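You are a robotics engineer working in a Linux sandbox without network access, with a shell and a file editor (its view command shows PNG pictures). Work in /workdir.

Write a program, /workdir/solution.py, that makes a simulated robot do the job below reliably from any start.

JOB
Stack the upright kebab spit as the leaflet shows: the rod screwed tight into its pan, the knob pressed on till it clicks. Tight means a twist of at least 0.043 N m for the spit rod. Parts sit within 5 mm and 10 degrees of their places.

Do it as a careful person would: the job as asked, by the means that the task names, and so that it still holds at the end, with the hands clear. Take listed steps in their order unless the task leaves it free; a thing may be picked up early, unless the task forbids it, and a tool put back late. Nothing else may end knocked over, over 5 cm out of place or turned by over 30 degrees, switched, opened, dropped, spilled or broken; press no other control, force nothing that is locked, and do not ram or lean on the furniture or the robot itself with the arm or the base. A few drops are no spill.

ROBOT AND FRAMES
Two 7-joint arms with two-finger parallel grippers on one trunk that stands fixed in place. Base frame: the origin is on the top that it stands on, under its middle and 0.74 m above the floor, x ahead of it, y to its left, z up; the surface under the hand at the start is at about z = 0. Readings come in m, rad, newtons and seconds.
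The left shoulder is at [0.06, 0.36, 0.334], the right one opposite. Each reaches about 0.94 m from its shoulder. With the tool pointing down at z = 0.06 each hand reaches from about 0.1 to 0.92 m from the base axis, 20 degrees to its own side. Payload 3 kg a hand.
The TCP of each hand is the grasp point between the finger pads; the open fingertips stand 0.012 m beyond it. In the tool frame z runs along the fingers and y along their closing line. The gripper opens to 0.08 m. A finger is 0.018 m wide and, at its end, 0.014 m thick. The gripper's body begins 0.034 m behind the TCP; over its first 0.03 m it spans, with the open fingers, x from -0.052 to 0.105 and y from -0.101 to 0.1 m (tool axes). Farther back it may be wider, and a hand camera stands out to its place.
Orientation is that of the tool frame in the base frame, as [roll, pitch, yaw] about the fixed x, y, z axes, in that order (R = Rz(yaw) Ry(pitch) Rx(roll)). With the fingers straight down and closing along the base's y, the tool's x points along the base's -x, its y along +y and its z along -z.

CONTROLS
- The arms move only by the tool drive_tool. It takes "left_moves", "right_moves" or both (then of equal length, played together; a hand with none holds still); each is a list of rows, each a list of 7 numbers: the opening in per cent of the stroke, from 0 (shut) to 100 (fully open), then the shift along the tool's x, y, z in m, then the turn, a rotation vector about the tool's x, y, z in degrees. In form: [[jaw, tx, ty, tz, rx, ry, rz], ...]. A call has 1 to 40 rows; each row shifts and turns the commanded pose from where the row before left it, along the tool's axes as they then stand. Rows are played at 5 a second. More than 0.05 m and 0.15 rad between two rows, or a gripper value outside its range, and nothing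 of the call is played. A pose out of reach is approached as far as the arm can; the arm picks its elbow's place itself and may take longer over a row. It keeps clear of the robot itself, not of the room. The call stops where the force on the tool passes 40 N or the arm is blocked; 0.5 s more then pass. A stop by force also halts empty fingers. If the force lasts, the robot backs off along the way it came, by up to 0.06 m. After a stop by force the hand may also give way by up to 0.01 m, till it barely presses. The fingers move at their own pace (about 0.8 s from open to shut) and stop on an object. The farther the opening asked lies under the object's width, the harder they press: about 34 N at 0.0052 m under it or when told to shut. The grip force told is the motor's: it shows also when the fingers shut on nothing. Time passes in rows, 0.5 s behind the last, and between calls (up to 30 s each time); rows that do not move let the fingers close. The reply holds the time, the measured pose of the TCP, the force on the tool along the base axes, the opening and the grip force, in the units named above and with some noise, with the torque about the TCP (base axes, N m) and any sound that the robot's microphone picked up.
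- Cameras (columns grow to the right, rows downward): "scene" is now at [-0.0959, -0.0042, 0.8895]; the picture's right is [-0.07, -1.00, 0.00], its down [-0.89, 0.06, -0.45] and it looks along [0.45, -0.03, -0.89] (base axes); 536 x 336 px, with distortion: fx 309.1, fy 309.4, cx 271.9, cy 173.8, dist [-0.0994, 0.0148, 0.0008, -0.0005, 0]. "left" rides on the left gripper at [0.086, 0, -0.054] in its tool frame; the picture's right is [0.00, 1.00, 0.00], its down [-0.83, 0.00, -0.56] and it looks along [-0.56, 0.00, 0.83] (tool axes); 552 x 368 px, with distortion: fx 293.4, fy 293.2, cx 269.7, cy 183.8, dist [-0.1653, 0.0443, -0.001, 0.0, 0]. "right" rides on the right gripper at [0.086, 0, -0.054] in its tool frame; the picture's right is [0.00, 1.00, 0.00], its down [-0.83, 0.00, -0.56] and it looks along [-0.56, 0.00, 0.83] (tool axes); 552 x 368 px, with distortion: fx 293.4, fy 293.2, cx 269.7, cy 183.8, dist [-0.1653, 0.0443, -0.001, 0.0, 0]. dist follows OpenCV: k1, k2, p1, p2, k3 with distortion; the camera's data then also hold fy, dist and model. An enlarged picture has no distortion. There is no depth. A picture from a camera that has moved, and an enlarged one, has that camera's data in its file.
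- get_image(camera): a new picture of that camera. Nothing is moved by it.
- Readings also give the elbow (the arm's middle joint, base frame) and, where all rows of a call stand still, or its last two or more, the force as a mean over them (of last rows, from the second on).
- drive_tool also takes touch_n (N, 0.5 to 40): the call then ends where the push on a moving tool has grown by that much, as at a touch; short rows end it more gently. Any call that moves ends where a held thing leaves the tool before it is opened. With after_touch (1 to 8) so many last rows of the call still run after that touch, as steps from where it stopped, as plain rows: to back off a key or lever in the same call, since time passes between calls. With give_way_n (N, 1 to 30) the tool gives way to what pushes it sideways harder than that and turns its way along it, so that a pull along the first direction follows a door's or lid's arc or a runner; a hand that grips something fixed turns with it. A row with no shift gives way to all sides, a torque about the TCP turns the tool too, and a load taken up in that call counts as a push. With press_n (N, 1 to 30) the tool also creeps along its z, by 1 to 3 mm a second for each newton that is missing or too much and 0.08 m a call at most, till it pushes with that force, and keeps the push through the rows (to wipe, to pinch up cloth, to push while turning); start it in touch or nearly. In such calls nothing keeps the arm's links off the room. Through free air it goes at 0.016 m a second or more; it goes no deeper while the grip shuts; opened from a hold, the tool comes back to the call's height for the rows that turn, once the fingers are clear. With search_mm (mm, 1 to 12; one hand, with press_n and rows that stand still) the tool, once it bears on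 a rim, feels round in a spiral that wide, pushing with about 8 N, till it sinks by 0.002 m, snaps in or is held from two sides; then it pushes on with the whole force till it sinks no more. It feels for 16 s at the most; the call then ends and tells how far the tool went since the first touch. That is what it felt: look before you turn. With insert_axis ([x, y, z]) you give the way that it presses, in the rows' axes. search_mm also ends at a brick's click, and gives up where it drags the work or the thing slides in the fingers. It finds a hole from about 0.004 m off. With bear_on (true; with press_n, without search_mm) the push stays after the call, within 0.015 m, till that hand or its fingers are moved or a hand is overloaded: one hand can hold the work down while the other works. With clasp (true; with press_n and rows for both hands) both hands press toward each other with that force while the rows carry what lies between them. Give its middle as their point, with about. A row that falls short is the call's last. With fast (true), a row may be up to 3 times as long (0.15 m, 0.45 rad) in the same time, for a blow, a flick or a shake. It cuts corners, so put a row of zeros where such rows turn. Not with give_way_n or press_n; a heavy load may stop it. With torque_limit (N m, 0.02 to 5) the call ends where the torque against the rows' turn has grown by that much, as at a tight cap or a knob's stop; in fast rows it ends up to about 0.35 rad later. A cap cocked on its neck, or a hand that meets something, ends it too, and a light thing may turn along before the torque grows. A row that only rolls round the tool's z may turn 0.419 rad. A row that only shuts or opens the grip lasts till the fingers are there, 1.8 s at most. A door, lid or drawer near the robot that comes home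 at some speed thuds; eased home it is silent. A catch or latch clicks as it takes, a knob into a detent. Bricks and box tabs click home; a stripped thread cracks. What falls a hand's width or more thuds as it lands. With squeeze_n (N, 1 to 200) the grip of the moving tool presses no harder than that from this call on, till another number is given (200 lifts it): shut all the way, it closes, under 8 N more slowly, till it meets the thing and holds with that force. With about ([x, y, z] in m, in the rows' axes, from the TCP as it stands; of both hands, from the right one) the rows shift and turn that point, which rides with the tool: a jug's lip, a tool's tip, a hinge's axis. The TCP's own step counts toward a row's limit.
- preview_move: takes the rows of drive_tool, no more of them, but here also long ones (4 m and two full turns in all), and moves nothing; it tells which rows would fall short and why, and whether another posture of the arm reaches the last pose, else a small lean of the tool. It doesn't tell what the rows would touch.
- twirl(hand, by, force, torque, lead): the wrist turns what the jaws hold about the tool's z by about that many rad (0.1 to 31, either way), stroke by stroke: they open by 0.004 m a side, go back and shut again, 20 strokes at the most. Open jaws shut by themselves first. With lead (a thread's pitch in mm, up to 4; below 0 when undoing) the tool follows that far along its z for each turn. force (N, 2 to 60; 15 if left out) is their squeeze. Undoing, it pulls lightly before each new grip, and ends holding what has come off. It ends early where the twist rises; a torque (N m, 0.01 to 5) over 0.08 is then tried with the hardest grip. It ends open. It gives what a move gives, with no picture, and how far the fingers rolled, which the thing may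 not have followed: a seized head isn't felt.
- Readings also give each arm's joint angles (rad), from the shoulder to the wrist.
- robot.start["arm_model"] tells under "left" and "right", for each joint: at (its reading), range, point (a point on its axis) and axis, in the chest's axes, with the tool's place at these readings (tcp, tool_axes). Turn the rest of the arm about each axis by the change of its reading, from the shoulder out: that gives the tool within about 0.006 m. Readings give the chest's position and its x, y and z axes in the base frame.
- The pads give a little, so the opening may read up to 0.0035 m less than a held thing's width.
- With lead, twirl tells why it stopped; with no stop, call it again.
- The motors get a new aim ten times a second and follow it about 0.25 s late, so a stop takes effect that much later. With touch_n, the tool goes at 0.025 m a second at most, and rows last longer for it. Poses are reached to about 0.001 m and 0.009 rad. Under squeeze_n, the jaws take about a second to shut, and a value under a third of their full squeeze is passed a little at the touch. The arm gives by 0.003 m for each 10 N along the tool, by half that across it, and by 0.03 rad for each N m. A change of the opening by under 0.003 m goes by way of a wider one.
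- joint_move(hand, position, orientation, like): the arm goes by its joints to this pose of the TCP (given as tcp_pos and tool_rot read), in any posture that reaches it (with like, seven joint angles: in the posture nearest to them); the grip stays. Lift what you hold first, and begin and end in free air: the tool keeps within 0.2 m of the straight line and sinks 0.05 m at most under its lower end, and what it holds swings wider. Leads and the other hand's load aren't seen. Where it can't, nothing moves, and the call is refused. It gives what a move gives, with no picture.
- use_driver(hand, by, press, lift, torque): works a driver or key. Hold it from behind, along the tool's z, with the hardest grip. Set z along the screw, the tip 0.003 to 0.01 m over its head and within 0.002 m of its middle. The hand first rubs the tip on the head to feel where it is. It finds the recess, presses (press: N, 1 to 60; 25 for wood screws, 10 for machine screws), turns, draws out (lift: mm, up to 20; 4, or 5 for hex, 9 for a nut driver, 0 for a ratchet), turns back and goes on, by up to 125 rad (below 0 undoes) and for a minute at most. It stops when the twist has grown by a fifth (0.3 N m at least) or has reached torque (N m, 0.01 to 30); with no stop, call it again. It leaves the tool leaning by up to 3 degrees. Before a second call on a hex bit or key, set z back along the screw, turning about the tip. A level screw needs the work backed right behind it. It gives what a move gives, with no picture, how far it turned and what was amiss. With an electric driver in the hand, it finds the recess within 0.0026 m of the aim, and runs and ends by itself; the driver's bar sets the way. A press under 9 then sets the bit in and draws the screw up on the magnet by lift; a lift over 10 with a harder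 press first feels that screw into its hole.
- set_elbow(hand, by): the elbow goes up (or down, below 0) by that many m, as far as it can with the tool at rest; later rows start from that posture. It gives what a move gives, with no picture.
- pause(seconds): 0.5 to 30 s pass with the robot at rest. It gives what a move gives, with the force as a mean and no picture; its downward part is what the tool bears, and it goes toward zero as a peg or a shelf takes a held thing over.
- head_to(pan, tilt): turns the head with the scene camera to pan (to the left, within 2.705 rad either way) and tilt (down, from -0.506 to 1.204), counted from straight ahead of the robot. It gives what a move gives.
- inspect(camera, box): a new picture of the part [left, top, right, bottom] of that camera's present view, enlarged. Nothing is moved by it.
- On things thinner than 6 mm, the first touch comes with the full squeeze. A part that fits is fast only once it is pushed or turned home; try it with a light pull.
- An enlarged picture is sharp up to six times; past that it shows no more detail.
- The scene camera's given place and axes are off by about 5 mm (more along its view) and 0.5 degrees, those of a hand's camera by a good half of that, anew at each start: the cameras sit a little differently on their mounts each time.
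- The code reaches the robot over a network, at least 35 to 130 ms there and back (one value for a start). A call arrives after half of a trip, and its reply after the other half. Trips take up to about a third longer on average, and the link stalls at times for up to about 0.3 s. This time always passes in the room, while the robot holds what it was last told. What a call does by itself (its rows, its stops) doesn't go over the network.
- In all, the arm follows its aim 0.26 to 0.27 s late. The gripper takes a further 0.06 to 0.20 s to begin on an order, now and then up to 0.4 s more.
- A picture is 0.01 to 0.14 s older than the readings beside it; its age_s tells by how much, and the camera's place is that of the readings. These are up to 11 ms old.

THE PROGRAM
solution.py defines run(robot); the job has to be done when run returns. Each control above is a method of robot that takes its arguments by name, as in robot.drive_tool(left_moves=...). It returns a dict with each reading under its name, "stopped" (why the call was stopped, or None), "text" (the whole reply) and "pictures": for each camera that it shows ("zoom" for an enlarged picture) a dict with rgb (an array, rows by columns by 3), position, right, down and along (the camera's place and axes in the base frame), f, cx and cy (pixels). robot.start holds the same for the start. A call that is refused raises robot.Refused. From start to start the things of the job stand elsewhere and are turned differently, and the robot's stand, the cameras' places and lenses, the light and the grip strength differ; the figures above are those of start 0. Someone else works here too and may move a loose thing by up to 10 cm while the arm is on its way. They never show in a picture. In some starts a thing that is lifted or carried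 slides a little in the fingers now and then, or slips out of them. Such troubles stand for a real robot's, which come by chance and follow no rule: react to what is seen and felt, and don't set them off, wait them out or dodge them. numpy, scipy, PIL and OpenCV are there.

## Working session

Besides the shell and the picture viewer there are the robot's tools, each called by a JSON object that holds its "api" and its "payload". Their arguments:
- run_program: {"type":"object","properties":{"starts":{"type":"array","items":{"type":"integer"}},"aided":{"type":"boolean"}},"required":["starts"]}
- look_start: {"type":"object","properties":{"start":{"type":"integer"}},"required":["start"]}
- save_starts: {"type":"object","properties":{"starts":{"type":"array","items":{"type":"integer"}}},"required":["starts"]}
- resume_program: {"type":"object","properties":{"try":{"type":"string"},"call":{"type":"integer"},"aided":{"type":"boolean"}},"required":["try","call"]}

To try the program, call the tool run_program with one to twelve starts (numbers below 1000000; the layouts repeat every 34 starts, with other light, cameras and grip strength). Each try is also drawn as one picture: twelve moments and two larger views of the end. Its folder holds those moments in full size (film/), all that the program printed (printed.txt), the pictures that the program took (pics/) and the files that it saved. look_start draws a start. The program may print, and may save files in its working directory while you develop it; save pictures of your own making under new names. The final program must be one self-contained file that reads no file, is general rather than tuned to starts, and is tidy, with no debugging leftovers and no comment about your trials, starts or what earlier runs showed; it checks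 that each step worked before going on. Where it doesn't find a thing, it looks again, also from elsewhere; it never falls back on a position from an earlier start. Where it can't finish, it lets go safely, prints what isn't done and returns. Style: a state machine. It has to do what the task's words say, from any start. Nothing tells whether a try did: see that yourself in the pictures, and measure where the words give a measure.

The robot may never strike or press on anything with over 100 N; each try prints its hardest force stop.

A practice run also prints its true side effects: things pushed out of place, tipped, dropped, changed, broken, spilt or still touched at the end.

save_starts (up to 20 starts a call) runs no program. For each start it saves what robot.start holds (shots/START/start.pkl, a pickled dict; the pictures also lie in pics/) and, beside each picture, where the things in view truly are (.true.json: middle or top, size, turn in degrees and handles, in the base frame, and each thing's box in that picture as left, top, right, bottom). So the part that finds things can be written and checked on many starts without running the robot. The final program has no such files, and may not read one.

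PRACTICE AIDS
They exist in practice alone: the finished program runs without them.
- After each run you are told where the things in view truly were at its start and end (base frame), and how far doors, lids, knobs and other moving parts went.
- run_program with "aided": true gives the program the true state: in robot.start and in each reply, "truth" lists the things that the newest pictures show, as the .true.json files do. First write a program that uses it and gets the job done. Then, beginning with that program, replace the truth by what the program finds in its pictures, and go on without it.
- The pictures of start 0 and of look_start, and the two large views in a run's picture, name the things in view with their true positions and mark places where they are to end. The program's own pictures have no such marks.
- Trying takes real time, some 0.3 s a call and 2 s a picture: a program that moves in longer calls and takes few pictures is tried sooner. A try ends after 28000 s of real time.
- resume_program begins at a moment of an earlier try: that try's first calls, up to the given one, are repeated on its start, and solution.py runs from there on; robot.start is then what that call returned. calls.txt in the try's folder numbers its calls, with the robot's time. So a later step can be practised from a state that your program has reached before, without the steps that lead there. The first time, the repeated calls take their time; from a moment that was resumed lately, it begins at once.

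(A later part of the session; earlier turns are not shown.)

```bash
cd /workdir && cat src/d_shape.py
```

```text
# ---------------------------------------------------------------- fitting outlines

def slice_outline(kind, face):
    """The edges of a slice with a bulging side and a flat face of that radius."""
    radius, height = SHAPES[kind]
    return {"silhouette": [(height * (1 + s) / 2, radius + (face - radius) * s * s) for s in np.linspace(-1, 1, 5)],
            "line": [(height, face)], "hole": [(height - 0.0009, 0.0051)]}


# Each thing's edges: its silhouette, and circles that are a hole's rim or some other line.
# Each is the hull of a few rings (height, radius).
OUTLINES = {
    "pan": {"silhouette": [(0.018, 0.088)], "line": [(0.02, 0.024)], "hole": [(0.0189, 0.0033)]},
    "holder": {"silhouette": [(0.0, 0.0424), (0.04, 0.0424)], "line": [(0.04, 0.0424)]},
    "knob": {"silhouette": [(0.0, 0.0126), (0.01, 0.0134), (0.02, 0.0128), (0.0267, 0.0117), (0.03, 0.0052)],
             "line": [(0.0267, 0.0115)]},
    "rod": {"line": [(0.012, 0.004), (0.12, 0.004)]},
    "patty": {"silhouette": [(0.0, 0.024), (0.005, 0.028), (0.013, 0.028), (0.018, 0.024)], "hole": [(0.0174, 0.0054)]},
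    "onion": slice_outline("onion", 0.0262),
    "tomato": slice_outline("tomato", 0.026),
    "zucchini": slice_outline("zucchini", 0.0224),
    "lemon": slice_outline("lemon", 0.0238),
}
CONTRAST = np.array([[1 / 3, 2, 0], [1 / 3, -2, 2], [1 / 3, 0, -2]])
EDGE_NOISE = 0.0004
THREAD_MIDDLE, THREAD_RADIUS = 0.0055, 0.003
# The spread of a thing that can only slide on the table.
FLAT = [0.01, 0.01, 0, 0, 0, 0]
# How far from the outline its edges are looked for, in each round of a fit.
NARROW = (0.003, 0.002, 0.001, 0.001)
WIDE = (0.006, 0.004, 0.003, 0.002, 0.001)
WIDEST = (0.02, 0.014, 0.009, *WIDE, 0.001)


def hull_edge(view, part, rings, count):
    """Points round the hull of some rings as the view sees it, in the part's axes, and their normals in the picture."""
    angles = np.radians(np.arange(45, 405, 90 if part.kind == "holder" else 5))
    points = np.array([(r * math.cos(a), r * math.sin(a), h) for h, r in rings for a in angles])
    pixels = view.project(part.place(points))
    hull = cv2.convexHull(pixels.astype(np.float32), returnPoints=False)[:, 0]
    hull = np.append(hull, hull[0])
    way = np.append(0, np.cumsum(np.linalg.norm(np.diff(pixels[hull], axis=0), axis=1)))
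    stops = np.linspace(0, way[-1], count, endpoint=False)
    points = np.stack([np.interp(stops, way, c) for c in points[hull].T], -1)
    along = unit(np.diff(pixels[hull], axis=0))[np.searchsorted(way, stops, "right") - 1]
    return points, along[:, ::-1] * [1, -1]


class Edge:
    """One of a part's edges, as found near to where a view should show it."""

    def __init__(self, view, part, reach, sort):
        hole = sort == "hole"
        self.view, self.scale = view, abs(view.metres_per_pixel(part.centre))
        self.points, self.normals = hull_edge(view, part, OUTLINES[part.kind][sort], 24 if hole else 72)
        pixels = view.project(part.place(self.points))
        window = max(2, round(0.0015 / self.scale))
        span = math.ceil(2 * reach / self.scale) + 2 * window
        steps = np.arange(-span, span + 1)
        lines = pixels[:, None] + steps[:, None] * self.normals[:, None]
        sideways = self.normals[:, None, ::-1] * [1, -1]
        colours = np.mean([view.sample(lines + k * sideways) for k in (-1.5, 0, 1.5)], 0)
        slopes = gaussian_filter1d(colours @ CONTRAST, 1.0, 1, order=1) / (colours.mean((1, 2))[:, None, None] + 10)
        slope = np.maximum(slopes[..., 0], 0) if hole else np.linalg.norm(slopes, axis=-1)
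        strength = np.sqrt(slope)
        if sort == "silhouette":
            surfaces = [kind for kind in (part.kind, f"{part.kind} skin") if kind in PAINTS or kind == "pan"]
            own = uniform_filter1d(np.max([paint(kind, colours) for kind in surfaces], 0), 2 * window + 1, 1)
            strength *= np.clip(0.2 + np.roll(own, window + 1, 1) - np.roll(own, -window - 1, 1), 0.1, 1)
        peaks = (slope > np.roll(slope, 1, 1)) & (slope >= np.roll(slope, -1, 1)) & (np.abs(steps) <= span - 2 * window)
        score = strength * peaks * view.inside(lines) * np.exp(-0.5 * (steps * self.scale / reach) ** 2)
        rows, best = np.arange(len(pixels)), np.clip(score.argmax(1), 1, 2 * span - 1)
        before, at, after = (slope[rows, best + k] for k in (-1, 0, 1))
        fine = 0.5 * (before - after) / np.minimum(before + after - 2 * at, -1e-9)
        self.found = pixels + (steps[best] + np.clip(fine, -1, 1))[:, None] * self.normals
        self.visible = view.inside(pixels)
        self.strength = strength[rows, best] * (score[rows, best] > 0) * self.visible
        self.weights = np.minimum(self.strength / 0.12, 1)

    def misses(self, part):
        """How far the part's edge lies outside of what was found, in metres."""
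        return ((self.view.project(part.place(self.points)) - self.found) * self.normals).sum(1) * self.scale

    def residuals(self, part, noise):
        misses = self.misses(part) / noise
        return np.sign(misses) * np.sqrt(np.log1p(misses ** 2) * self.weights * 12 / len(misses))

    def support(self, part):
        """How well the picture bears the edge out, from 0 to 1."""
        near = np.exp(-0.5 * (self.misses(part) / (0.0009 if part.kind == "patty" else 0.0006)) ** 2)
        return float((np.tanh(self.strength / 0.2) * near).sum() / max(self.visible.sum(), len(near) / 2))


def fit(views, guess, spread, reaches=WIDE, axes=np.eye(3), sorts=None, mount_spread=None):
    """Fits a part's outline to the views. The spread tells how far it may be from the guess, along and about the axes.

    With a mount spread the error of the camera's mount is fitted too. Returns the part and each view's support.
    """
    sorts = [sort for sort in OUTLINES[guess.kind] if not sorts or sort in sorts]
    spread = np.append(spread, mount_spread or np.zeros(6))
    free = np.flatnonzero(spread)
    values = np.zeros(12)

    def unpack(x):
        values[free] = x * spread[free]
        if mount_spread:
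            for view in views:
                view.mount(values[6:].copy())
        return guess.moved((values[:6].reshape(2, 3) @ axes.T).ravel())

    def residuals(x):
        part = unpack(x)
        return np.concatenate([x] + [edge.residuals(part, max(reach / 3, EDGE_NOISE)) for edge in edges])

    x = np.zeros(len(free))
    for reach in reaches:
        part = unpack(x)
        used = sorts if reach <= NARROW[0] else sorts[:1]
        edges = [Edge(view, part, reach, sort) for sort in used for view in views]
        x = least_squares(residuals, x, max_nfev=12, ftol=1e-4).x
    part = unpack(x)
    return part, np.reshape([edge.support(part) for edge in edges], (-1, len(views))).mean(0)


def fit_pan(view, guess, sorts):
    """The pan, if the view shows it within a few centimetres of the guess."""
    def refined(start):
        return fit([view], Part.standing("pan", start.centre), FLAT, NARROW + NARROW, sorts=sorts)

    best = refined(guess)
    for x, y in itertools.product((0, -0.02, 0.02), repeat=2):
        if best[1].mean() < 0.55:
            start = guess.moved(np.array([x, y, 0, 0, 0, 0]))
            best = best_fit([best, refined(fit([view], start, [0.01, 0.01, 0.004, 0, 0, 0], sorts=sorts)[0])])
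    return best[0] if best[1].mean() > 0.4 else None


def best_fit(fits):
    return max(fits, key=lambda f: f[1].mean())


def fit_loose(views, guess):
    """Fits a thing that lies somewhere near the guess. Returns it and each view's support."""
    if guess.fallen_rod:
        return fit_fallen_rod(views, guess)
    if guess.standing_rod:
        holders = [Part.standing("holder", guess.centre, yaw=yaw) for yaw in (0, np.pi / 6, -np.pi / 6)]
        holder, support = best_fit(fit(views, g, [0.01, 0.01, 0, 0, 0, 0.3]) for g in holders)
        return Part.standing("rod", holder.centre, ROD_FOOT_IN_HOLDER), support
    part, support = fit_resting(views, guess)
    if support.mean() < 0.7:
        sight = views[0].position - guess.centre
        others = [Part(guess.kind, guess.centre + sight * lift / sight[2], guess.frame) for lift in (0.01, 0.02)]
        if guess.kind == "knob":
            frames = turn("z", np.radians(np.arange(0, 360, 30))) @ turn("y", np.pi / 2)
            others += [Part("knob", guess.centre, frame) for frame in frames]
        other, other_support = best_fit(fit_resting(views, other) for other in others)
        if other_support.mean() > support.mean() + 0.08:
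            part, support = other, other_support
    if part.kind == "knob" and part.fallen and sum(hole_at_top(view, part) for view in views) > 0:
        return fit_resting(views, Part("knob", part.centre, part.frame @ turn("x", np.pi)))
    return part, support


def hole_at_top(view, knob):
    """Above 0 where the view shows the knob's dark hole at its top or a blank foot, below 0 for the opposite."""
    facing = unit(view.position - knob.centre) @ knob.axis
    across = np.linspace(-0.005, 0.005, 11)
    end = np.stack(np.meshgrid(across, across, [knob.height * (facing > 0)]), -1)[:, :, 0]
    grey = view.sample(view.project(knob.place(end))).mean(-1)
    return facing ** 3 * (0.45 - grey.min() / np.median(grey))


def fit_resting(views, guess):
    """Fits place and tilt, and takes the thing for upright where a tilt is slight or explains nothing."""
    if guess.fallen:
        return fit(views, guess, [0.01, 0.01, 0.006, 0.05, 0.05, 0.3])
    tilted = fit(views, guess, [0.01, 0.01, 0.006, 0.15, 0.15, 0])
    upright = fit(views, Part(guess.kind, tilted[0].centre, np.eye(3)), [0.002, 0.002, 0.004, 0, 0, 0], NARROW)
    slight = angle_between(tilted[0].axis, UP) < math.radians(15 if guess.kind == "knob" else 4.5)
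    return upright if slight else best_fit([upright, tilted])


def fit_fallen_rod(views, guess):
    """Closes in on the light line that all views show near the guess. Its foot is the end with the dark thread."""
    def lightness(view, along, aside):
        across = unit(np.cross(axes, middles - view.position))
        return view.sample(view.project((middles + aside * across)[:, None] + axes[:, None] * along[:, None])).min(-1)

    def darkening(view, way):
        along = way * np.arange(0.046, 0.065, 0.0005)
        profile = np.mean([lightness(view, along, aside)[0] for aside in (-0.002, 0, 0.002)], 0)
        profile = np.log(uniform_filter1d(profile, 5) + 10)
        return (profile[:-7] - profile[7:]).max()

    random = np.random.default_rng(0)
    ends = np.array([guess.at(0), guess.at(guess.height)]) + random.normal(0, 0.015, (8000, 2, 3))
    stops = np.linspace(-0.07, 0.07, 29)
    for blur in np.geomspace(0.005, 0.0005, 8):
        ends[..., 2] = np.maximum(ends[..., 2], 0.003)
        middles, axes = ends.mean(1), unit(ends[:, 1] - ends[:, 0])
        support = np.array([stands_out(*(lightness(view, stops, aside) for aside in (0, -0.006, 0.006))).mean(1)
                            for view in views])
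        best = np.argsort(8 * middles[:, 2] - support.sum(0))[:60]
        ends = random.choice(ends[best], 3000) + random.normal(0, blur, (3000, 2, 3))
    middles, axes = middles[best].mean(0, keepdims=True), unit(axes[best].mean(0, keepdims=True))
    way = min((1, -1), key=lambda way: sum(darkening(view, way) for view in views))
    return Part("rod", middles[0], swing(UP, way * axes[0])), support[:, best].mean(1)


def fit_held(view, grasped):
    """The thing between the fingers: as it was grasped, unless it has clearly slid or tipped. None if it is unseen."""
    axes = view.tool[1]
    part, (support,) = fit([view], grasped, [0.002, 0.001, 0.002, 0.08, 0.08, 0], NARROW, axes)
    best = (support + 0.05, part)
    for slide, sink, tip in itertools.product((-0.007, 0, 0.007), (-0.005, 0, 0.005), (-0.3, 0, 0.3)):
        guess = grasped.moved(np.append(axes @ [slide, 0, sink], axes[:, 1] * tip))
        part, (support,) = fit([view], guess, [0.004, 0.002, 0.004, 0.15, 0.2, 0], axes=axes)
        best = max(best, (support - 3 * np.linalg.norm(part.centre - grasped.centre), part), key=lambda f: f[0])
    return best[1] if best[0] > 0.4 else None


def fit_on_spit(view, kind, pan, lowest):
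    """The thing that the view shows on the spit with its foot at that height or above, or None."""
    angles = np.radians(np.arange(0, 360, 10))
    face = np.array([[(r * math.cos(a), r * math.sin(a), SHAPES[kind][1]) for a in angles]
                     for r in (0.012, 0.016, 0.02)])
    best = (0.6 if kind == "rod" else 0.52, None)
    for foot in np.arange(lowest, SPIT_TOP + 0.004, 1 if kind == "rod" else 0.007):
        guess = Part.standing(kind, pan.centre, foot)
        tilt = 0.05 if foot == lowest else 0.15
        spread = [0.001, 0.001, 0.003, tilt, tilt, 0]
        part, (support,) = fit([view], guess, spread, NARROW, sorts=("silhouette", "line"))
        if kind == "tomato":
            support *= 1 - paint("patty", view.sample(view.project(part.place(face)))).mean()
        best = max(best, (support - 0.08 * (foot > lowest), part), key=lambda f: f[0])
    return best[1]


def find_thread(view, foot, reach):
    """The middle of the rod's bright thread, seen against the dark pan within reach of its foot, or None."""
    across = np.arange(-reach - 0.012, reach + 0.012, 0.0002)
    offsets = np.stack(np.meshgrid(across, across), -1)
    points = foot + offsets @ view.axes[:2]
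    grey = view.sample(view.project(points)).mean(-1)
    ground = cv2.morphologyEx(grey, cv2.MORPH_OPEN, np.ones((45, 45), np.uint8))
    shaft = np.roll(cv2.dilate(grey, np.ones((3, 3), np.uint8)), -35, 0)
    shine = (grey - np.maximum(np.maximum(ground, shaft), np.median(grey))) / (np.median(grey) + 20)
    blob = cv2.blur(np.clip(shine, 0, 0.8), (15, 25)) * (np.linalg.norm(offsets, axis=-1) < reach)
    if blob.max() < 0.15:
        return None
    near = np.linalg.norm(offsets - offsets[np.unravel_index(blob.argmax(), blob.shape)], axis=-1) < 0.005
    return np.average(points[near], 0, np.clip(shine[near] - 0.2, 1e-6, 0.3))


def fit_held_rod(view, rod, fingers, reach):
    """Swings a held rod about the fingers till its thread lies where the view shows it. None if it shows none."""
    pivot = rod.abreast(fingers)
    thread = find_thread(view, rod.at(0), reach)
    if thread is None:
        return None
    ray = unit(thread - view.position)
    for _ in range(3):
        seen_at = rod.at(THREAD_MIDDLE - THREAD_RADIUS / math.tan(max(angle_between(ray, -rod.axis), 0.3)))
        hit = view.position + ray * ((seen_at - view.position) @ rod.axis) / (ray @ rod.axis)
        rod = rod.swung(pivot, unit(pivot - hit))
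    return rod
```

```bash
cd /workdir && sed -n 1,400p src/f_job.py
```

```text
# ---------------------------------------------------------------- the job

# How far above its foot each thing is pinched, and how hard.
PINCH = dict.fromkeys(SLICES, 0.01) | {"knob": 0.014, "rod": 0.107}
SQUEEZE = dict.fromkeys(SLICES, 15) | {"knob": 200, "rod": 200}
PAD = 0.005    # the pinch lies this far beyond the TCP
PLAY = 0.016   # the fingers open this much wider than the thing
HOVER = 0.07
PUSH = 0.045   # a thing that no hand can take is pushed this far aside
DETOUR = 100   # the cost of a grasp after which the thing has to be laid down and taken anew
# The tool's turns that are tried: about the thing's axis, and away from it (degrees).
YAWS = np.radians(np.arange(0, 360, 10))
LEANS = (0, -9, 9, -18, 18, -27, 27, -38, 38)
FALLEN_LEANS = (56, 64, 72, 90, -81, -90, -105, -117, -128)
# The places off the usual one where a pinch is tried: across a thing, or along a fallen rod.
SHARES = (0, -0.4, 0.4, 0.7, 1)
ROD_SHARES = (0, 0.5, 1, 1.5, 2, 2.5, 3)
# The side steps that feel for a hole.
NUDGES = 0.0013 * np.array([(0, 0), (-1, 0), (1, 0), (0, 1), (0, -1), (-2, 0), (2, 0),
                            (1.2, 1.4), (-1.2, -1.4), (1.2, -1.4), (-1.2, 1.4)])
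LOOSE_KINDS = SLICES + ("knob", "holder")
SEARCH_PLACES = [(0.25, 0.45), (0.5, 0.42), (0.45, 0.15), (0.17, 0.12), (0.17, -0.14), (0.48, -0.2), (0.3, -0.38)]
TIGHT_TORQUE = 1.5 * 0.043
THREAD_TURNS = 6
# A step is tried again where it fails or where its pictures make no sense, up to so many times.
TROUBLES = (Retry, ValueError, IndexError, cv2.error)
TROUBLES_PER_STEP = 16


def grid(*ranges):
    return [a.ravel() for a in np.meshgrid(*ranges)]


@dataclass
class Grasp:
    """The tool's pose for taking, leaving or pushing a part, and the posture to start from."""
    part: Part
    position: np.ndarray
    rotation: np.ndarray
    above: np.ndarray
    cost: float


class Job:
    """The state machine. Each state is a method that returns the next one."""

    def __init__(self, robot):
        self.link = Link(robot)
        self.arms = [Arm(self.link, "left"), Arm(self.link, "right")]
        self.arm = self.eye = self.arms[0]   # the arm that works and the one that watches, mostly the same
        self.scene_gains = white_balance(robot.start["pictures"]["scene"])
        self.random = np.random.default_rng(0)
        self.room, self.table, self.pan = Room(), None, None
        self.things, self.rejected = [], []
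        self.step = self.troubles = 0
        self.part = None          # the thing that is to be taken next
        self.views = []           # the pictures of it so far
        self.held = None          # the thing in the fingers, in the tool's axes
        self.last_grasp = None
        self.way_out = None       # where the hand came down from
        self.released = False     # this step's thing has left the fingers and may be on the spit
        self.turned = 0.0
        self.clicked = self.second_try = False

    def run(self):
        state = self.withdraw
        while state:
            try:
                state = state()
            except TROUBLES as trouble:
                print(f"{self.kind}: {trouble}")
                self.troubles += 1
                again = getattr(trouble, "state", None) or self.recover
                state = again if self.troubles <= TROUBLES_PER_STEP else self.give_up

    # ---- what stands where

    @property
    def kind(self):
        return STEPS[min(self.step, len(STEPS) - 1)]

    @property
    def stack_top(self):
        return HUB_TOP + sum(SHAPES[kind][1] for kind in STEPS[:self.step] if kind in SLICES)

    def spit_posts(self):
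        if self.pan is None or not (self.step or self.released):
            return []
        stack = self.stack_top + 0.018 * self.released * (self.kind in SLICES)
        return [(*self.pan.centre[:2], 0.03, stack), (*self.pan.centre[:2], 0.013, SPIT_TOP + 0.015)]

    def hides(self, eye, points):
        """Which points the leaflet, a wall or the spit hides from the eye."""
        hidden = self.room.hides(eye, points)
        for x, y, radius, top in self.spit_posts():
            for height in np.arange(points[..., 2].max(), min(top + 0.005, eye[2]), 0.01):
                rays = points + (eye - points) * (height - points[..., 2:]) / (eye[2] - points[..., 2:])
                hidden |= np.linalg.norm(rays[..., :2] - (x, y), axis=-1) < radius + 0.008
        return hidden

    def see(self, views, area=WORK_AREA, least=0.4):
        """(score, thing) for what lies on the table. The rod is in its holder, or else where it fell on its way."""
        found = find_things(views, self.hides, LOOSE_KINDS, area, least)
        if self.kind != "rod":
            return found
        if self.last_grasp:
            way = np.array([self.last_grasp.position[:2], self.pan.centre[:2]])
            score, rod = Map(views, way.min(0) - 0.2, way.max(0) + 0.2, 0.014, self.hides).find_rod()
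            if score > 0.7 and self.promising(rod):
                return found + [(score, rod)]
        return found + [(score, Part.standing("rod", thing.centre, ROD_FOOT_IN_HOLDER))
                        for score, thing in found if thing.kind == "holder"]

    def promising(self, thing):
        """Whether it is of the kind wanted and has not already proved to be something else."""
        return thing.kind == self.kind and all(thing.distance(other) > 0.04 for other in self.rejected)

    def note(self, found):
        """Takes what was found as the things on the table, each once; what lies far from the leaflet comes last."""
        self.things, far_right = [], self.room.leaflet_sides[0] - 0.17
        for _, thing in sorted(found, key=lambda f: 3 * max(far_right - f[1].centre[1], 0) - f[0]):
            rivals = [other for other in self.things if (other.kind == "rod") == (thing.kind == "rod")]
            if all(thing.distance(other) > 0.03 for other in rivals):
                self.things.append(thing)

    def replace_part(self, part):
        self.things = [thing for thing in self.things if thing is not self.part] + [part] * (part is not None)
        self.part = part

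    def ground(self, part, points):
        """How high the ground is under points round a part. What does not show the table's colour counts as a board."""
        heights = np.zeros(points.shape[:-1])
        if self.views:
            flat = (points * [1, 1, 0]).reshape(len(points), -1, 3)
            pixels = [view.project(flat) for view in self.views]
            table = [paint("table", view.sample(p)) * view.inside(p) for view, p in zip(self.views, pixels)]
            heights = BOARD_TOP * (np.max(table, 0) < 0.5).reshape(heights.shape)
        for x, y, radius, top in [thing.post() for thing in self.things if thing is not part]:
            heights = np.maximum(heights, top * (np.linalg.norm(points[..., :2] - (x, y), axis=-1) < radius + 0.003))
        from_pan = np.linalg.norm(points[..., :2] - self.pan.centre[:2], axis=-1)
        return np.maximum(heights, HUB_TOP * ((from_pan < 0.032) | (np.abs(from_pan - 0.081) < 0.01)))

    # ---- moving about

    def other(self, arm):
        return self.arms[arm is self.arms[0]]

    def planner(self, arm, without=None, spit=True, other_rests=False):
        other = self.other(arm)
        posts = [thing.post() for thing in self.things + [self.pan] if thing and thing is not without]
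        return Planner(arm.chain, self.room, posts + self.spit_posts() * spit,
                       other.chain.balls(REST if other_rests else other.posture, self.load(other))[:2])

    def load(self, arm):
        """Balls round the arm's fingers and what they hold."""
        return FINGER_BALLS + (self.held.balls() if self.held and arm is self.arm else [])

    def variety(self):
        """Extra costs by the tool's yaw, so that a new try comes from a new side."""
        return 2 * min(self.troubles, 2) * (1 + np.cos(YAWS - self.random.uniform(0, 2 * np.pi)))

    def travel(self, arm, goal):
        if np.abs(arm.posture - goal).max() < 0.03:
            return
        legs = self.planner(arm).path(arm.posture, goal, self.load(arm))
        if legs is None:
            raise Retry(f"there is no clear path for the {arm.name} arm")
        for leg in legs:
            stopped = arm.go(leg)
            if stopped:
                raise Retry(stopped)

    def take_over(self, arm):
        """Makes this arm the working one and sends the other one to rest."""
        self.travel(self.other(arm), REST)
        self.arm = self.eye = arm

    def park(self):
        self.travel(self.eye, REST)
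        self.travel(self.arm, REST)
        self.take_over(self.arm)

    def rise(self):
        """Goes back up the way that the hand came down."""
        place, self.way_out = self.way_out, None
        stopped = place is not None and self.arm.move(place)
        if stopped:
            raise Retry(stopped)

    def view_posture(self, point, distance, not_from=()):
        """A posture for the watching arm to look at a point from another side than the places given, or None."""
        yaws, leans = grid(YAWS, np.radians([0, -15, -30, 15]))
        rotations = pointing_down(yaws, leans)
        place, gaze = self.eye.camera()
        positions = point - rotations @ (place + distance * gaze)
        costs = np.maximum(-3 * leans, 9 * leans) + np.resize(self.variety(), len(yaws))
        for place in not_from:
            costs += 12 * np.maximum(0.75 - np.linalg.norm(rotations @ gaze - unit(point - place), axis=1), 0)
        for _, _, q in self.planner(self.eye).postures(positions, rotations, costs, self.eye.posture, FINGER_BALLS):
            return q
        return None

    def face(self, point, distance, not_from=()):
        q = self.view_posture(point, distance, not_from)
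        if q is None:
            raise Retry("there is no posture to look from")
        self.travel(self.eye, q)

    # ---- measuring

    def measure_pan(self):
        view = self.eye.look(self.pan.centre, 0.11)
        bare = ("silhouette", "line") if self.step == 0 else ("silhouette",)
        pan = fit_pan(view, self.pan, bare)
        if pan is None:
            raise Retry("the pan is not where it was")
        self.pan = pan

    def measure_part(self):
        """Takes one more picture of the part and fits it to all of them."""
        self.views.append(self.arm.look(self.part.centre, 0.08 if self.kind == "rod" else 0.055))
        part, support = fit_loose(self.views, self.part)
        if support.mean() < 0.53 or support.min() < 0.3:
            self.rejected.append(self.part)
            raise Retry("it is not where it seemed to be")
        self.replace_part(part)

    def measure_held(self, reach=0.02):
        part = self.held.out_of(*self.arm.pose)
        if self.kind == "rod":
            part = fit_held_rod(self.eye.look(part.at(0), 0.045), part, self.arm.pose[0], reach)
        else:
            part = fit_held(self.arm.look(part.centre, 0.04), part)
        if part is None:
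            raise Retry("it does not show in the fingers as it should")
        self.held = part.into(*self.arm.pose)

    # ---- planning grasps and deliveries

    def delivery_heights(self, held):
        """How low the held thing's foot goes over the pan, and where it hovers before."""
        if held.kind == "rod":
            return ROD_FOOT_LOOSE, HUB_TOP + 0.035
        if held.kind == "knob":
            return KNOB_FOOT_HOME, SPIT_TOP + 0.04
        room_under_palm = (PALM + held.at(0)[2]) / max(-held.axis[2], 0.3)
        return max(self.stack_top + 0.002, SPIT_TOP + 0.004 - room_under_palm), SPIT_TOP + 0.04

    def plan_delivery(self, arm, held):
        """(cost, posture) with the held thing upright over the pan and free to sink to its place, or None."""
        low, high = self.delivery_heights(held)
        rotations = pointing_down(YAWS) @ swing(held.axis, -UP)
        positions = np.append(self.pan.centre[:2], high) - rotations @ held.at(0)
        planner, drop = self.planner(arm, spit=False, other_rests=True), UP * (high - low)
        costs = self.variety()
        if not any(planner.postures(positions - drop, rotations, costs, arm.posture)):
            return None
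        for cost, _, q in planner.postures(positions, rotations, costs, arm.posture, pull=0.1):
            if planner.follow(q, -drop) is not None:
                return cost, q
        for cost, _, q in planner.postures(positions - drop, rotations, costs, arm.posture, pull=0.1):
            above = planner.follow(q, drop)
            if above is not None:
                return cost, above
        return None

    def grasp_poses(self, part, on_spit):
        """Positions and rotations of the tool for pinching the part with the fingertips clear, and their costs."""
        leans = (0,) if on_spit else FALLEN_LEANS if part.fallen else LEANS
        shares = ROD_SHARES if part.fallen_rod else (0,) if on_spit or part.standing_rod else SHARES
        leans, shares, yaws = grid(np.radians(leans), shares, part.heading + YAWS)
        frames = swing(UP, part.axis) @ pointing_down(yaws)
        rotations = frames @ turn("y", -leans)
        aside = 0.028 * frames[..., 2] if part.fallen_rod else 0.62 * part.radius * frames[..., 0]
        positions = part.at(PINCH[part.kind]) + shares[:, None] * aside - PAD * rotations[..., 2]
        if part.kind == "knob" and not part.fallen:
            positions += 0.01 * (leans > math.radians(20))[:, None] * UP
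        across = np.outer((-1, 1), part.radius + np.array([0.005, 0.013, 0.022]))
        tips = positions[:, None] + np.stack(grid((-0.009, 0, 0.009), across, FINGERTIP), -1) @ transposed(rotations)
        lack = np.maximum(self.ground(part, tips) + 0.002 - tips[..., 2], 0).max(1)
        positions += UP * np.minimum(lack, 0.008 if part.fallen_rod else 0.0028)[:, None]
        costs = 5 * np.abs(leans) + 7 * np.minimum(shares ** 2, 1) + 500 * lack + np.resize(self.variety(), len(yaws))
        if part.fallen_rod:
            costs[(np.abs(rotations[:, 2, 1]) > 0.1) | (lack > 0.018)] = np.inf
        return positions, rotations, costs, list(zip(leans, shares))

    def plan_grasp(self, arm, part, on_spit=False):
        """The best grasp that this arm can also deliver; else one that can take the part elsewhere; or None."""
        positions, rotations, costs, grips = self.grasp_poses(part, on_spit)
        planner = self.planner(arm, without=part, spit=not on_spit, other_rests=True)
        deliveries, makeshift = {}, None
        for cost, k, q in planner.postures(positions, rotations, costs, arm.posture, pull=0.1):
            if grips[k] not in deliveries:
                deliveries[grips[k]] = self.plan_delivery(arm, part.into(positions[k], rotations[k]))
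            delivery = deliveries[grips[k]]
            if not delivery and (makeshift or on_spit or part.standing_rod):
                continue
            for way in (UP,) if part.kind == "rod" or on_spit else (-rotations[k, :, 2], UP):
                above = planner.follow(q, way * HOVER)
                if above is not None and delivery:
                    return Grasp(part, positions[k], rotations[k], above, cost + delivery[0])
                if above is not None:
                    makeshift = Grasp(part, positions[k], rotations[k], above, cost + DETOUR)
        return makeshift

    def best_grasp(self, part, on_spit=False, loyalty=0.5):
        """The arm that can best take the part, and its grasp. Where neither can, the nearer arm and None."""
        plans = [(arm, self.plan_grasp(arm, part, on_spit)) for arm in self.arms]
        return min(((arm, plan) for arm, plan in plans if plan), default=(self.arms[int(part.centre[1] < 0)], None),
                   key=lambda choice: choice[1].cost + loyalty * (choice[0] is not self.arm))

    def plan_laying(self):
        """The pose that lays the held thing on bare table so that a hand can best deliver it from there, or None."""
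        places, bare = self.table.bare_places()
        numbers, yaws = grid(np.argsort(-bare)[:60], YAWS[::3])
        rotations = turn("z", yaws) @ self.last_grasp.rotation
        as_taken = self.held.out_of(self.last_grasp.position, self.last_grasp.rotation)
        positions = places[numbers] + UP * (as_taken.post()[3] - as_taken.centre[2]) - rotations @ self.held.centre
        costs = 30 * (1 - bare[numbers]) + 10 * np.linalg.norm(places[numbers] - self.pan.centre, axis=1)
        costs += self.random.uniform(0, 3, len(costs))
        planner, plans = self.planner(self.arm), []
        options = planner.postures(positions + UP * HOVER, rotations, costs, self.arm.posture, pull=0.1)
        for cost, k, q in itertools.islice(options, 10):
            lying = self.held.out_of(positions[k], rotations[k])
            _, grasp = self.best_grasp(lying)
            if grasp and grasp.cost < DETOUR and planner.follow(q, -UP * HOVER) is not None:
                plans.append(Grasp(lying, positions[k], rotations[k], q, cost + grasp.cost))
        return min(plans, key=lambda plan: plan.cost, default=None)

    def plan_push(self, arm, heading):
        """The pose from which this arm's fingertips can push the part that way, with the part as pushed; or None."""
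        part, way = self.part, turn("z", heading)[:, 0]
        behind = part.centre - way * (0.022 + max(part.radius, abs(way @ part.axis) * part.height / 2))
        behind[2] = self.ground(part, behind[None])[0]
        if behind[2] > part.centre[2]:
            return None
        yaws, leans = grid(YAWS, np.radians(LEANS))
        rotations = pointing_down(yaws, leans)
        positions = behind + np.outer(0.002 + 0.009 * np.abs(np.sin(leans)), UP) - FINGERTIP * rotations[..., 2]
        pushed = Part(part.kind, part.centre + way * PUSH, part.frame)
        costs = 5 * np.abs(leans) + 50 * pushed.distance(self.pan) + self.random.uniform(0, self.troubles)
        planner = self.planner(arm, without=part, other_rests=True)
        for cost, k, q in planner.postures(positions, rotations, costs, arm.posture, pull=0.1):
            above = planner.follow(q, -rotations[k, :, 2] * HOVER)
            if above is not None and planner.follow(q, way * PUSH) is not None:
                _, grasp = self.best_grasp(pushed)
                return Grasp(pushed, positions[k], rotations[k], above, cost + (grasp.cost if grasp else 2 * DETOUR))
        return None

    # ---- handling

    def hover(self, plan):
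        self.travel(self.arm, plan.above)
        self.arm.open(2 * plan.part.radius + PLAY)
        self.way_out = self.arm.pose[0]

    def close_on(self, plan, part):
        """Comes down on the part, which may lie a little aside of the plan's, and grips it.

        Beside a fallen rod the fingertips feel for the ground.
        """
        deeper, step = (0.007, 0.001) if part.fallen_rod else (0, 0.002)
        position = plan.position + part.centre - plan.part.centre
        self.way_out = self.way_out + part.centre - plan.part.centre
        touched = (self.arm.move(position + 0.012 * unit(self.way_out - position), plan.rotation, touch_n=4)
                   or self.arm.move(position - deeper * UP, plan.rotation, step, touch_n=3))
        if np.linalg.norm(self.arm.pose[0] - position) > (0.007 if touched else 0.004) + deeper:
            raise Retry("the fingers do not get down to it")
        if touched:
            self.arm.shift(UP * 0.001)
        self.arm.shut(SQUEEZE[part.kind])
        if not self.arm.holds(part):
            self.rejected += [] if part.fallen else [part]
            raise Retry("the fingers did not close on it")
        self.held = part.into(*self.arm.pose)
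        self.held.centre[1] = 0

    def hover_on_spit(self, part):
        """Brings a hand straight above a thing on the pan's axis. Returns the grasp and the thing, placed anew."""
        self.views = []
        arm, plan = self.best_grasp(part, on_spit=True, loyalty=2)
        if plan is None:
            raise Retry("neither hand can reach it on the spit")
        self.take_over(arm)
        self.hover(plan)
        before = self.pan.centre
        self.measure_pan()
        return plan, part.moved(np.append(self.pan.centre - before, np.zeros(3)))

    @property
    def foot_height(self):
        return self.held.out_of(*self.arm.pose).at(0)[2]

    def lower_to(self, height, aside=(0, 0), **options):
        """Brings the held thing upright over the pan's middle with its foot at that height. Tells if it was stopped."""
        rotation = self.arm.pose[1]
        if angle_between(rotation @ self.held.axis, UP) > math.radians(1):
            rotation = swing(rotation @ self.held.axis, UP) @ rotation
```

```bash
cd /workdir && sed -n 401,745p src/f_job.py
```

```text
        across = rotation[:2, 1] @ [[0, -1], [1, 0]], rotation[:2, 1]
        foot = np.append(self.pan.centre[:2] + np.dot(aside, across), height)
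        stopped = self.arm.move(foot - rotation @ self.held.at(0), rotation, **options)
        if not self.arm.holds(self.held):
            raise Retry("it slipped from the fingers")
        return stopped

    def sink_to(self, height, aside):
        """Lowers the held thing gently, going on after a mere graze. Tells if it was held up."""
        before = np.inf
        while self.lower_to(height, aside, step=0.002, touch_n=3):
            if self.foot_height > before - 0.0005:
                return True
            before = self.foot_height
        return False

    def feel_in(self, heights, deep_enough):
        """Lowers the held thing by those heights. Where it catches, tries a little to each side; returns which."""
        wide = 1
        for nudge in NUDGES:
            self.lower_to(heights[0], wide * nudge, touch_n=5)
            for height in heights[1:]:
                if self.sink_to(height, wide * nudge):
                    break
            caught = self.foot_height
            if caught < deep_enough:
                return wide * nudge
            if not nudge.any() and self.kind in SLICES and caught > SPIT_TOP - 0.005:
                wide = 2.5
            heights = [caught + 0.004] + [height for height in heights if height < caught]
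            self.arm.shift(UP * 0.004)
        raise Retry("it does not go in")

    def let_go(self):
        self.arm.open(2 * self.held.radius + PLAY)
        self.held, self.released = None, True
        self.way_out = self.arm.pose[0] * [1, 1, 0] + UP * self.way_out[2]
        self.take_over(self.arm)
        self.rise()

    def put_down(self, plan):
        """Takes the held thing to a grasp's place, lowers it till it touches the ground and lets go."""
        self.travel(self.arm, plan.above)
        self.way_out = self.arm.pose[0]
        if not self.arm.move(plan.position + 0.02 * unit(self.way_out - plan.position), touch_n=4):
            self.arm.move(plan.position - 0.003 * UP, step=0.001, touch_n=3)
        self.let_go()

    def next_step(self):
        self.step, self.troubles, self.released, self.rejected = self.step + 1, 0, False, []
        return self.choose if self.step < len(STEPS) else self.finish

    # ---- states

    def withdraw(self):
        """Draws each hand straight to its own side, clear of the window beside the table."""
        for arm in self.arms[::-1]:
            x, y, z = arm.pose[0]
            if y > arm.chain.shoulder[1]:
                arm.move(np.array([x, max(arm.chain.shoulder[1], y - 0.25), z + 0.05]))
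        return self.survey

    def survey(self):
        """Looks over the table with the head's camera."""
        self.park()
        self.link.call("head_to", pan=0.0, tilt=1.15)
        whole = View(self.link.call("get_image", camera="scene")["pictures"]["scene"], self.scene_gains)
        tiles = [View(self.link.call("inspect", camera="scene", box=box)["pictures"]["zoom"], self.scene_gains)
                 for box in tile_boxes(whole)]
        if self.pan is None:
            self.room = read_room(whole)
        for _, pan in find_things(tiles, self.room.hides, ["pan"])[:1]:
            if self.pan is None or pan.distance(self.pan) > 0.02:
                self.pan = pan
        self.table = Map(tiles, *WORK_AREA, 0.0, self.hides)
        self.note(self.see(tiles))
        return self.choose

    def search(self):
        """Sweeps the table with the hands' cameras for what the head's camera does not show."""
        found, pans = [], []
        for x, y in SEARCH_PLACES:
            self.take_over(self.arms[y < 0])
            q = self.view_posture(np.array([x, y, 0.0]), 0.36)
            if q is not None:
                self.travel(self.eye, q)
                views = [self.eye.look()]
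                found += self.see(views)
                pans += [] if self.pan else find_things(views, self.hides, ["pan"])
        self.pan = max(pans, key=lambda f: f[0])[1] if pans else self.pan
        self.note(found)
        self.rejected = []
        if self.pan is None or not any(thing.kind == self.kind for thing in self.things):
            raise Retry("it is nowhere to be seen")
        return self.choose

    def choose(self):
        """Decides what to do next from what is known."""
        if self.held:
            return self.carry
        if self.released:
            return self.verify
        wanted = [thing for thing in self.things if self.promising(thing)]
        if self.pan is None or not wanted:
            return self.search
        if not all(arm.calibrated for arm in self.arms):
            return self.calibrate
        self.part, self.views = wanted[0], []
        self.take_over(self.best_grasp(self.part)[0])
        return self.examine

    def calibrate(self):
        """Finds how a hand's camera sits on its mount, from four pictures of the pan."""
        self.take_over(next(arm for arm in self.arms[::-1] if not arm.calibrated))
        views = []
        for distance in (0.26, 0.15, 0.21, 0.18):
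            self.face(self.pan.at(HUB_TOP), distance, [view.position for view in views])
            views.append(self.arm.look(self.pan.centre, 0.12))
        pan, support = fit(views, self.pan, FLAT, WIDEST, mount_spread=[0.003] * 3 + [0.005] * 3)
        if support.min() < 0.45:
            raise Retry("the pictures of the pan do not agree")
        self.pan, self.arm.mount_error, self.arm.calibrated = pan, views[0].mount_error, True
        return self.choose

    def examine(self):
        """Looks at the part from two sides, to be sure of its kind and to find its pose."""
        distance = 0.22 if self.kind == "rod" else 0.18
        self.face(self.part.centre, distance)
        self.views = [self.arm.look(self.part.centre, 0.1)]
        area = self.part.centre[:2] + np.array([[-0.16], [0.16]])
        seen = [thing for _, thing in self.see(self.views, area, 0.25)]
        self.things = [next((s for s in seen if s.kind == thing.kind and s.distance(thing) < 0.04), thing)
                       if thing is not self.part else thing for thing in self.things]
        same = [s for s in seen
                if s.kind == self.kind and s.fallen == self.part.fallen and s.distance(self.part) < 0.045]
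        if not same:
            self.rejected.append(self.part)
            raise Retry("it is not where it seemed to be")
        self.replace_part(same[0])
        for _ in range(2 if self.part.fallen_rod else 1):
            self.face(self.part.centre, distance, [view.position for view in self.views])
            self.measure_part()
        return self.grasp

    def grasp(self):
        """Measures the part once more from right above it, takes it and lifts it."""
        arm, plan = self.best_grasp(self.part, loyalty=4)
        if plan is None:
            raise Retry("neither hand can take it", self.push_aside)
        if arm is not self.arm:
            self.take_over(arm)
            self.views = self.views[-1:]
        self.hover(plan)
        self.measure_part()
        if angle_between(self.part.axis, plan.part.axis) > math.radians(8):
            raise Retry("it lies otherwise than it seemed to", self.grasp)
        self.close_on(plan, self.part)
        self.last_grasp = plan
        self.replace_part(None)
        self.rise()
        return self.carry

    def push_aside(self):
        """Pushes the part with the shut fingertips to where there is more room for a hand."""
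        plans = [(arm, self.plan_push(arm, self.part.heading + yaw))
                 for arm in self.arms for yaw in YAWS[::9 if self.part.fallen else 3]]
        arm, plan = min(plans, key=lambda choice: choice[1].cost if choice[1] else np.inf)
        if plan is None:
            self.rejected.append(self.part)
            raise Retry("neither hand can push it aside")
        self.take_over(arm)
        self.hover(plan)
        arm.shut(SQUEEZE[self.kind])
        if arm.move(plan.position, plan.rotation, step=0.002, touch_n=3):
            arm.shift(UP * 0.002)
        start = arm.pose[0]
        arm.shift(plan.part.centre - self.part.centre, step=0.003, touch_n=5)
        arm.move(start, touch_n=5)
        self.rise()
        return self.recover

    def carry(self):
        """Brings the held thing over the pan and measures both; with the other hand's camera if this hand lies flat."""
        self.take_over(self.arm)
        plan = self.plan_delivery(self.arm, self.held)
        if plan is None:
            raise Retry("it cannot be brought over the pan as it is held", self.lay_down)
        self.travel(self.arm, plan[1])
        if not self.arm.holds(self.held):
            raise Retry("it slipped from the fingers")
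        position, rotation = self.arm.pose
        self.way_out = position
        if angle_between(rotation[:, 2], -UP) > math.radians(48):
            self.eye = self.other(self.arm)
            behind_hand = position - np.outer((0.05, 0.15), rotation[:, 2])
            self.face(self.pan.at(HUB_TOP), 0.33, [*behind_hand, self.pan.at(0.3)])
        self.measure_pan()
        self.measure_held()
        return {"rod": self.seat_rod, "knob": self.set_knob}.get(self.kind, self.thread_slice)

    def lay_down(self):
        """Lays the held thing on bare table, or else puts it back, to take it anew."""
        self.views = []
        plan = self.last_grasp
        if not plan.part.standing_rod:
            plan = self.plan_laying() or plan
        self.put_down(plan)
        self.last_grasp, self.released, self.rejected = plan, False, []
        return self.survey

    def seat_rod(self):
        """Feels for the hub's top beside the hole, sights the thread again and sets it into the hole."""
        beside = (0, 0.012)
        if not (self.lower_to(HUB_TOP + 0.008, beside, touch_n=3)
                or self.lower_to(HUB_TOP - 0.012, beside, step=0.002, touch_n=3)):
            raise Retry("it does not meet the pan's hub")
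        slid = self.foot_height - HUB_TOP
        self.held.centre -= self.held.axis * slid
        self.arm.shift(UP * 0.004)
        self.measure_held(0.012 + 0.6 * abs(slid))
        view = self.eye.look(self.pan.at(HUB_TOP), 0.03)
        pan, (support,) = fit([view], self.pan, FLAT, NARROW, sorts=("line", "hole"))
        if support < 0.35:
            raise Retry("the pan's hole is not where it was")
        self.pan = pan
        self.feel_in([HUB_TOP + 0.003, ROD_FOOT_LOOSE - 0.004], HUB_TOP - 0.003)
        self.way_out = self.arm.pose[0] + UP * HOVER
        self.let_go()
        return self.screw_rod

    def screw_rod(self):
        """Takes the rod again from straight above and turns it in till it is tight."""
        self.close_on(*self.hover_on_spit(Part.standing("rod", self.pan.centre, ROD_FOOT_LOOSE)))
        arm, rod, self.held = self.arm, self.held, None
        for _ in range(8):
            reply = self.link.call("twirl", hand=arm.name, by=12, force=15, torque=TIGHT_TORQUE, lead=1.0)
            self.turned += float(reply["fingers rolled"])
            position, rotation = arm.pose
            arm.open(PLAY)
            arm.move(np.append(self.pan.centre[:2], max(position[2], 0.116)), swing(rotation[:, 2], -UP) @ rotation)
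            if "twist" in (reply["stopped"] or ""):
                break
        arm.shut(200)
        tight = "torque grew" in (arm.drive([[0, 0, 0, 0, 0, 4]] * 6, torque_limit=TIGHT_TORQUE)["stopped"] or "")
        arm.open(2 * rod.radius + PLAY)
        hub = self.pan.at(HUB_TOP)
        bared = find_thread(arm.look(hub, 0.03), hub, 0.005) is not None
        if tight and bared and self.turned < 2 * np.pi * (THREAD_TURNS - 1):
            self.link.call("twirl", hand=arm.name, by=-2 * np.pi, force=30)
            self.turned -= 2 * np.pi
            raise Retry("its thread binds before it is home")
        if not tight:
            raise Retry("it does not come tight")
        self.rise()
        return self.next_step()

    def thread_slice(self):
        """Lowers the slice over the spit's tip and shoulder as far as the hand can go, and lets it slide down."""
        aside = self.feel_in([SPIT_TOP + 0.005, SPIT_SHOULDER + 0.006, SPIT_SHOULDER - 0.008], SPIT_SHOULDER - 0.004)
        self.lower_to(self.delivery_heights(self.held)[0], aside, step=0.004, touch_n=6)
        before = self.pan
        self.measure_pan()
        if self.pan.distance(before) > 0.005:
            raise Retry("the pan has been moved")
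        self.pan = before
        self.let_go()
        return self.verify

    def set_knob(self):
        """Sets the knob loosely over the spit's tip."""
        aside = self.feel_in([SPIT_TOP + 0.005, KNOB_FOOT_HOME + 0.008], KNOB_FOOT_HOME + 0.011)
        self.sink_to(KNOB_FOOT_HOME + 0.003, aside)
        self.let_go()
        return self.verify

    def press_knob(self):
        """Presses the knob down with the shut fingertips till it clicks or sits firm at its full depth."""
        plan, knob = self.hover_on_spit(Part.standing("knob", self.pan.centre, KNOB_FOOT_HOME))
        home = knob.at(knob.height + FINGERTIP)
        self.arm.shut(SQUEEZE["knob"])
        self.arm.move(home + 0.012 * UP, plan.rotation, touch_n=3)
        self.link.sound = None
        for force in (4, 8, 14):
            pressed = self.arm.move(home - 0.009 * UP, plan.rotation, step=0.002, touch_n=force)
            if self.link.sound == "snap":
                break
        self.clicked = self.link.sound == "snap" or bool(pressed) and abs(self.arm.pose[0][2] - home[2]) < 0.0025
        self.rise()
        if not self.clicked:
            raise Retry("it does not click")
        return self.verify

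    def verify(self):
        """Looks whether this step's thing sits in its place on the spit."""
        home = {"rod": ROD_FOOT_LOOSE, "knob": KNOB_FOOT_HOME}.get(self.kind, self.stack_top)
        self.face(self.pan.at(0.09), 0.22)
        self.measure_pan()
        view = self.arm.look(self.pan.at((home + SPIT_TOP + 0.015) / 2), 0.07)
        part = fit_on_spit(view, self.kind, self.pan, home)
        if part is None:
            self.released = self.clicked = False
            raise Retry("it is not on the spit")
        if self.kind == "rod":
            return self.screw_rod
        if part.at(0)[2] > home + 0.006:
            self.close_on(*self.hover_on_spit(part))
            self.released = self.clicked = False
            raise Retry("it sits too high", self.set_knob if self.kind == "knob" else self.thread_slice)
        return self.press_knob if self.kind == "knob" and not self.clicked else self.next_step()

    def recover(self):
        """Gets the hand clear and looks over the table again. A held thing first gets a second try without that."""
        if self.held and not self.arm.holds(self.held):
            self.held, self.released = None, True
        if not self.held and self.arm.jaw == 0:
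            self.arm.open(2 * SHAPES[self.kind][0] + PLAY)
        if self.way_out is not None and self.arm.pose[0][2] < self.way_out[2] - 0.01:
            self.rise()
        self.way_out = None
        self.second_try = bool(self.held) and not self.second_try
        return self.carry if self.second_try else self.survey

    def finish(self):
        self.clear_hands()
        print("The spit is stacked.")

    def give_up(self):
        self.clear_hands()
        print("Not done:", ", ".join(STEPS[self.step:]))

    def clear_hands(self):
        """Puts a held thing back where it came from and sends the arms to rest, as far as that works."""
        with contextlib.suppress(*TROUBLES):
            self.recover()
            if self.held:
                self.put_down(self.last_grasp)
            self.park()


def run(robot):
    Job(robot).run()
```

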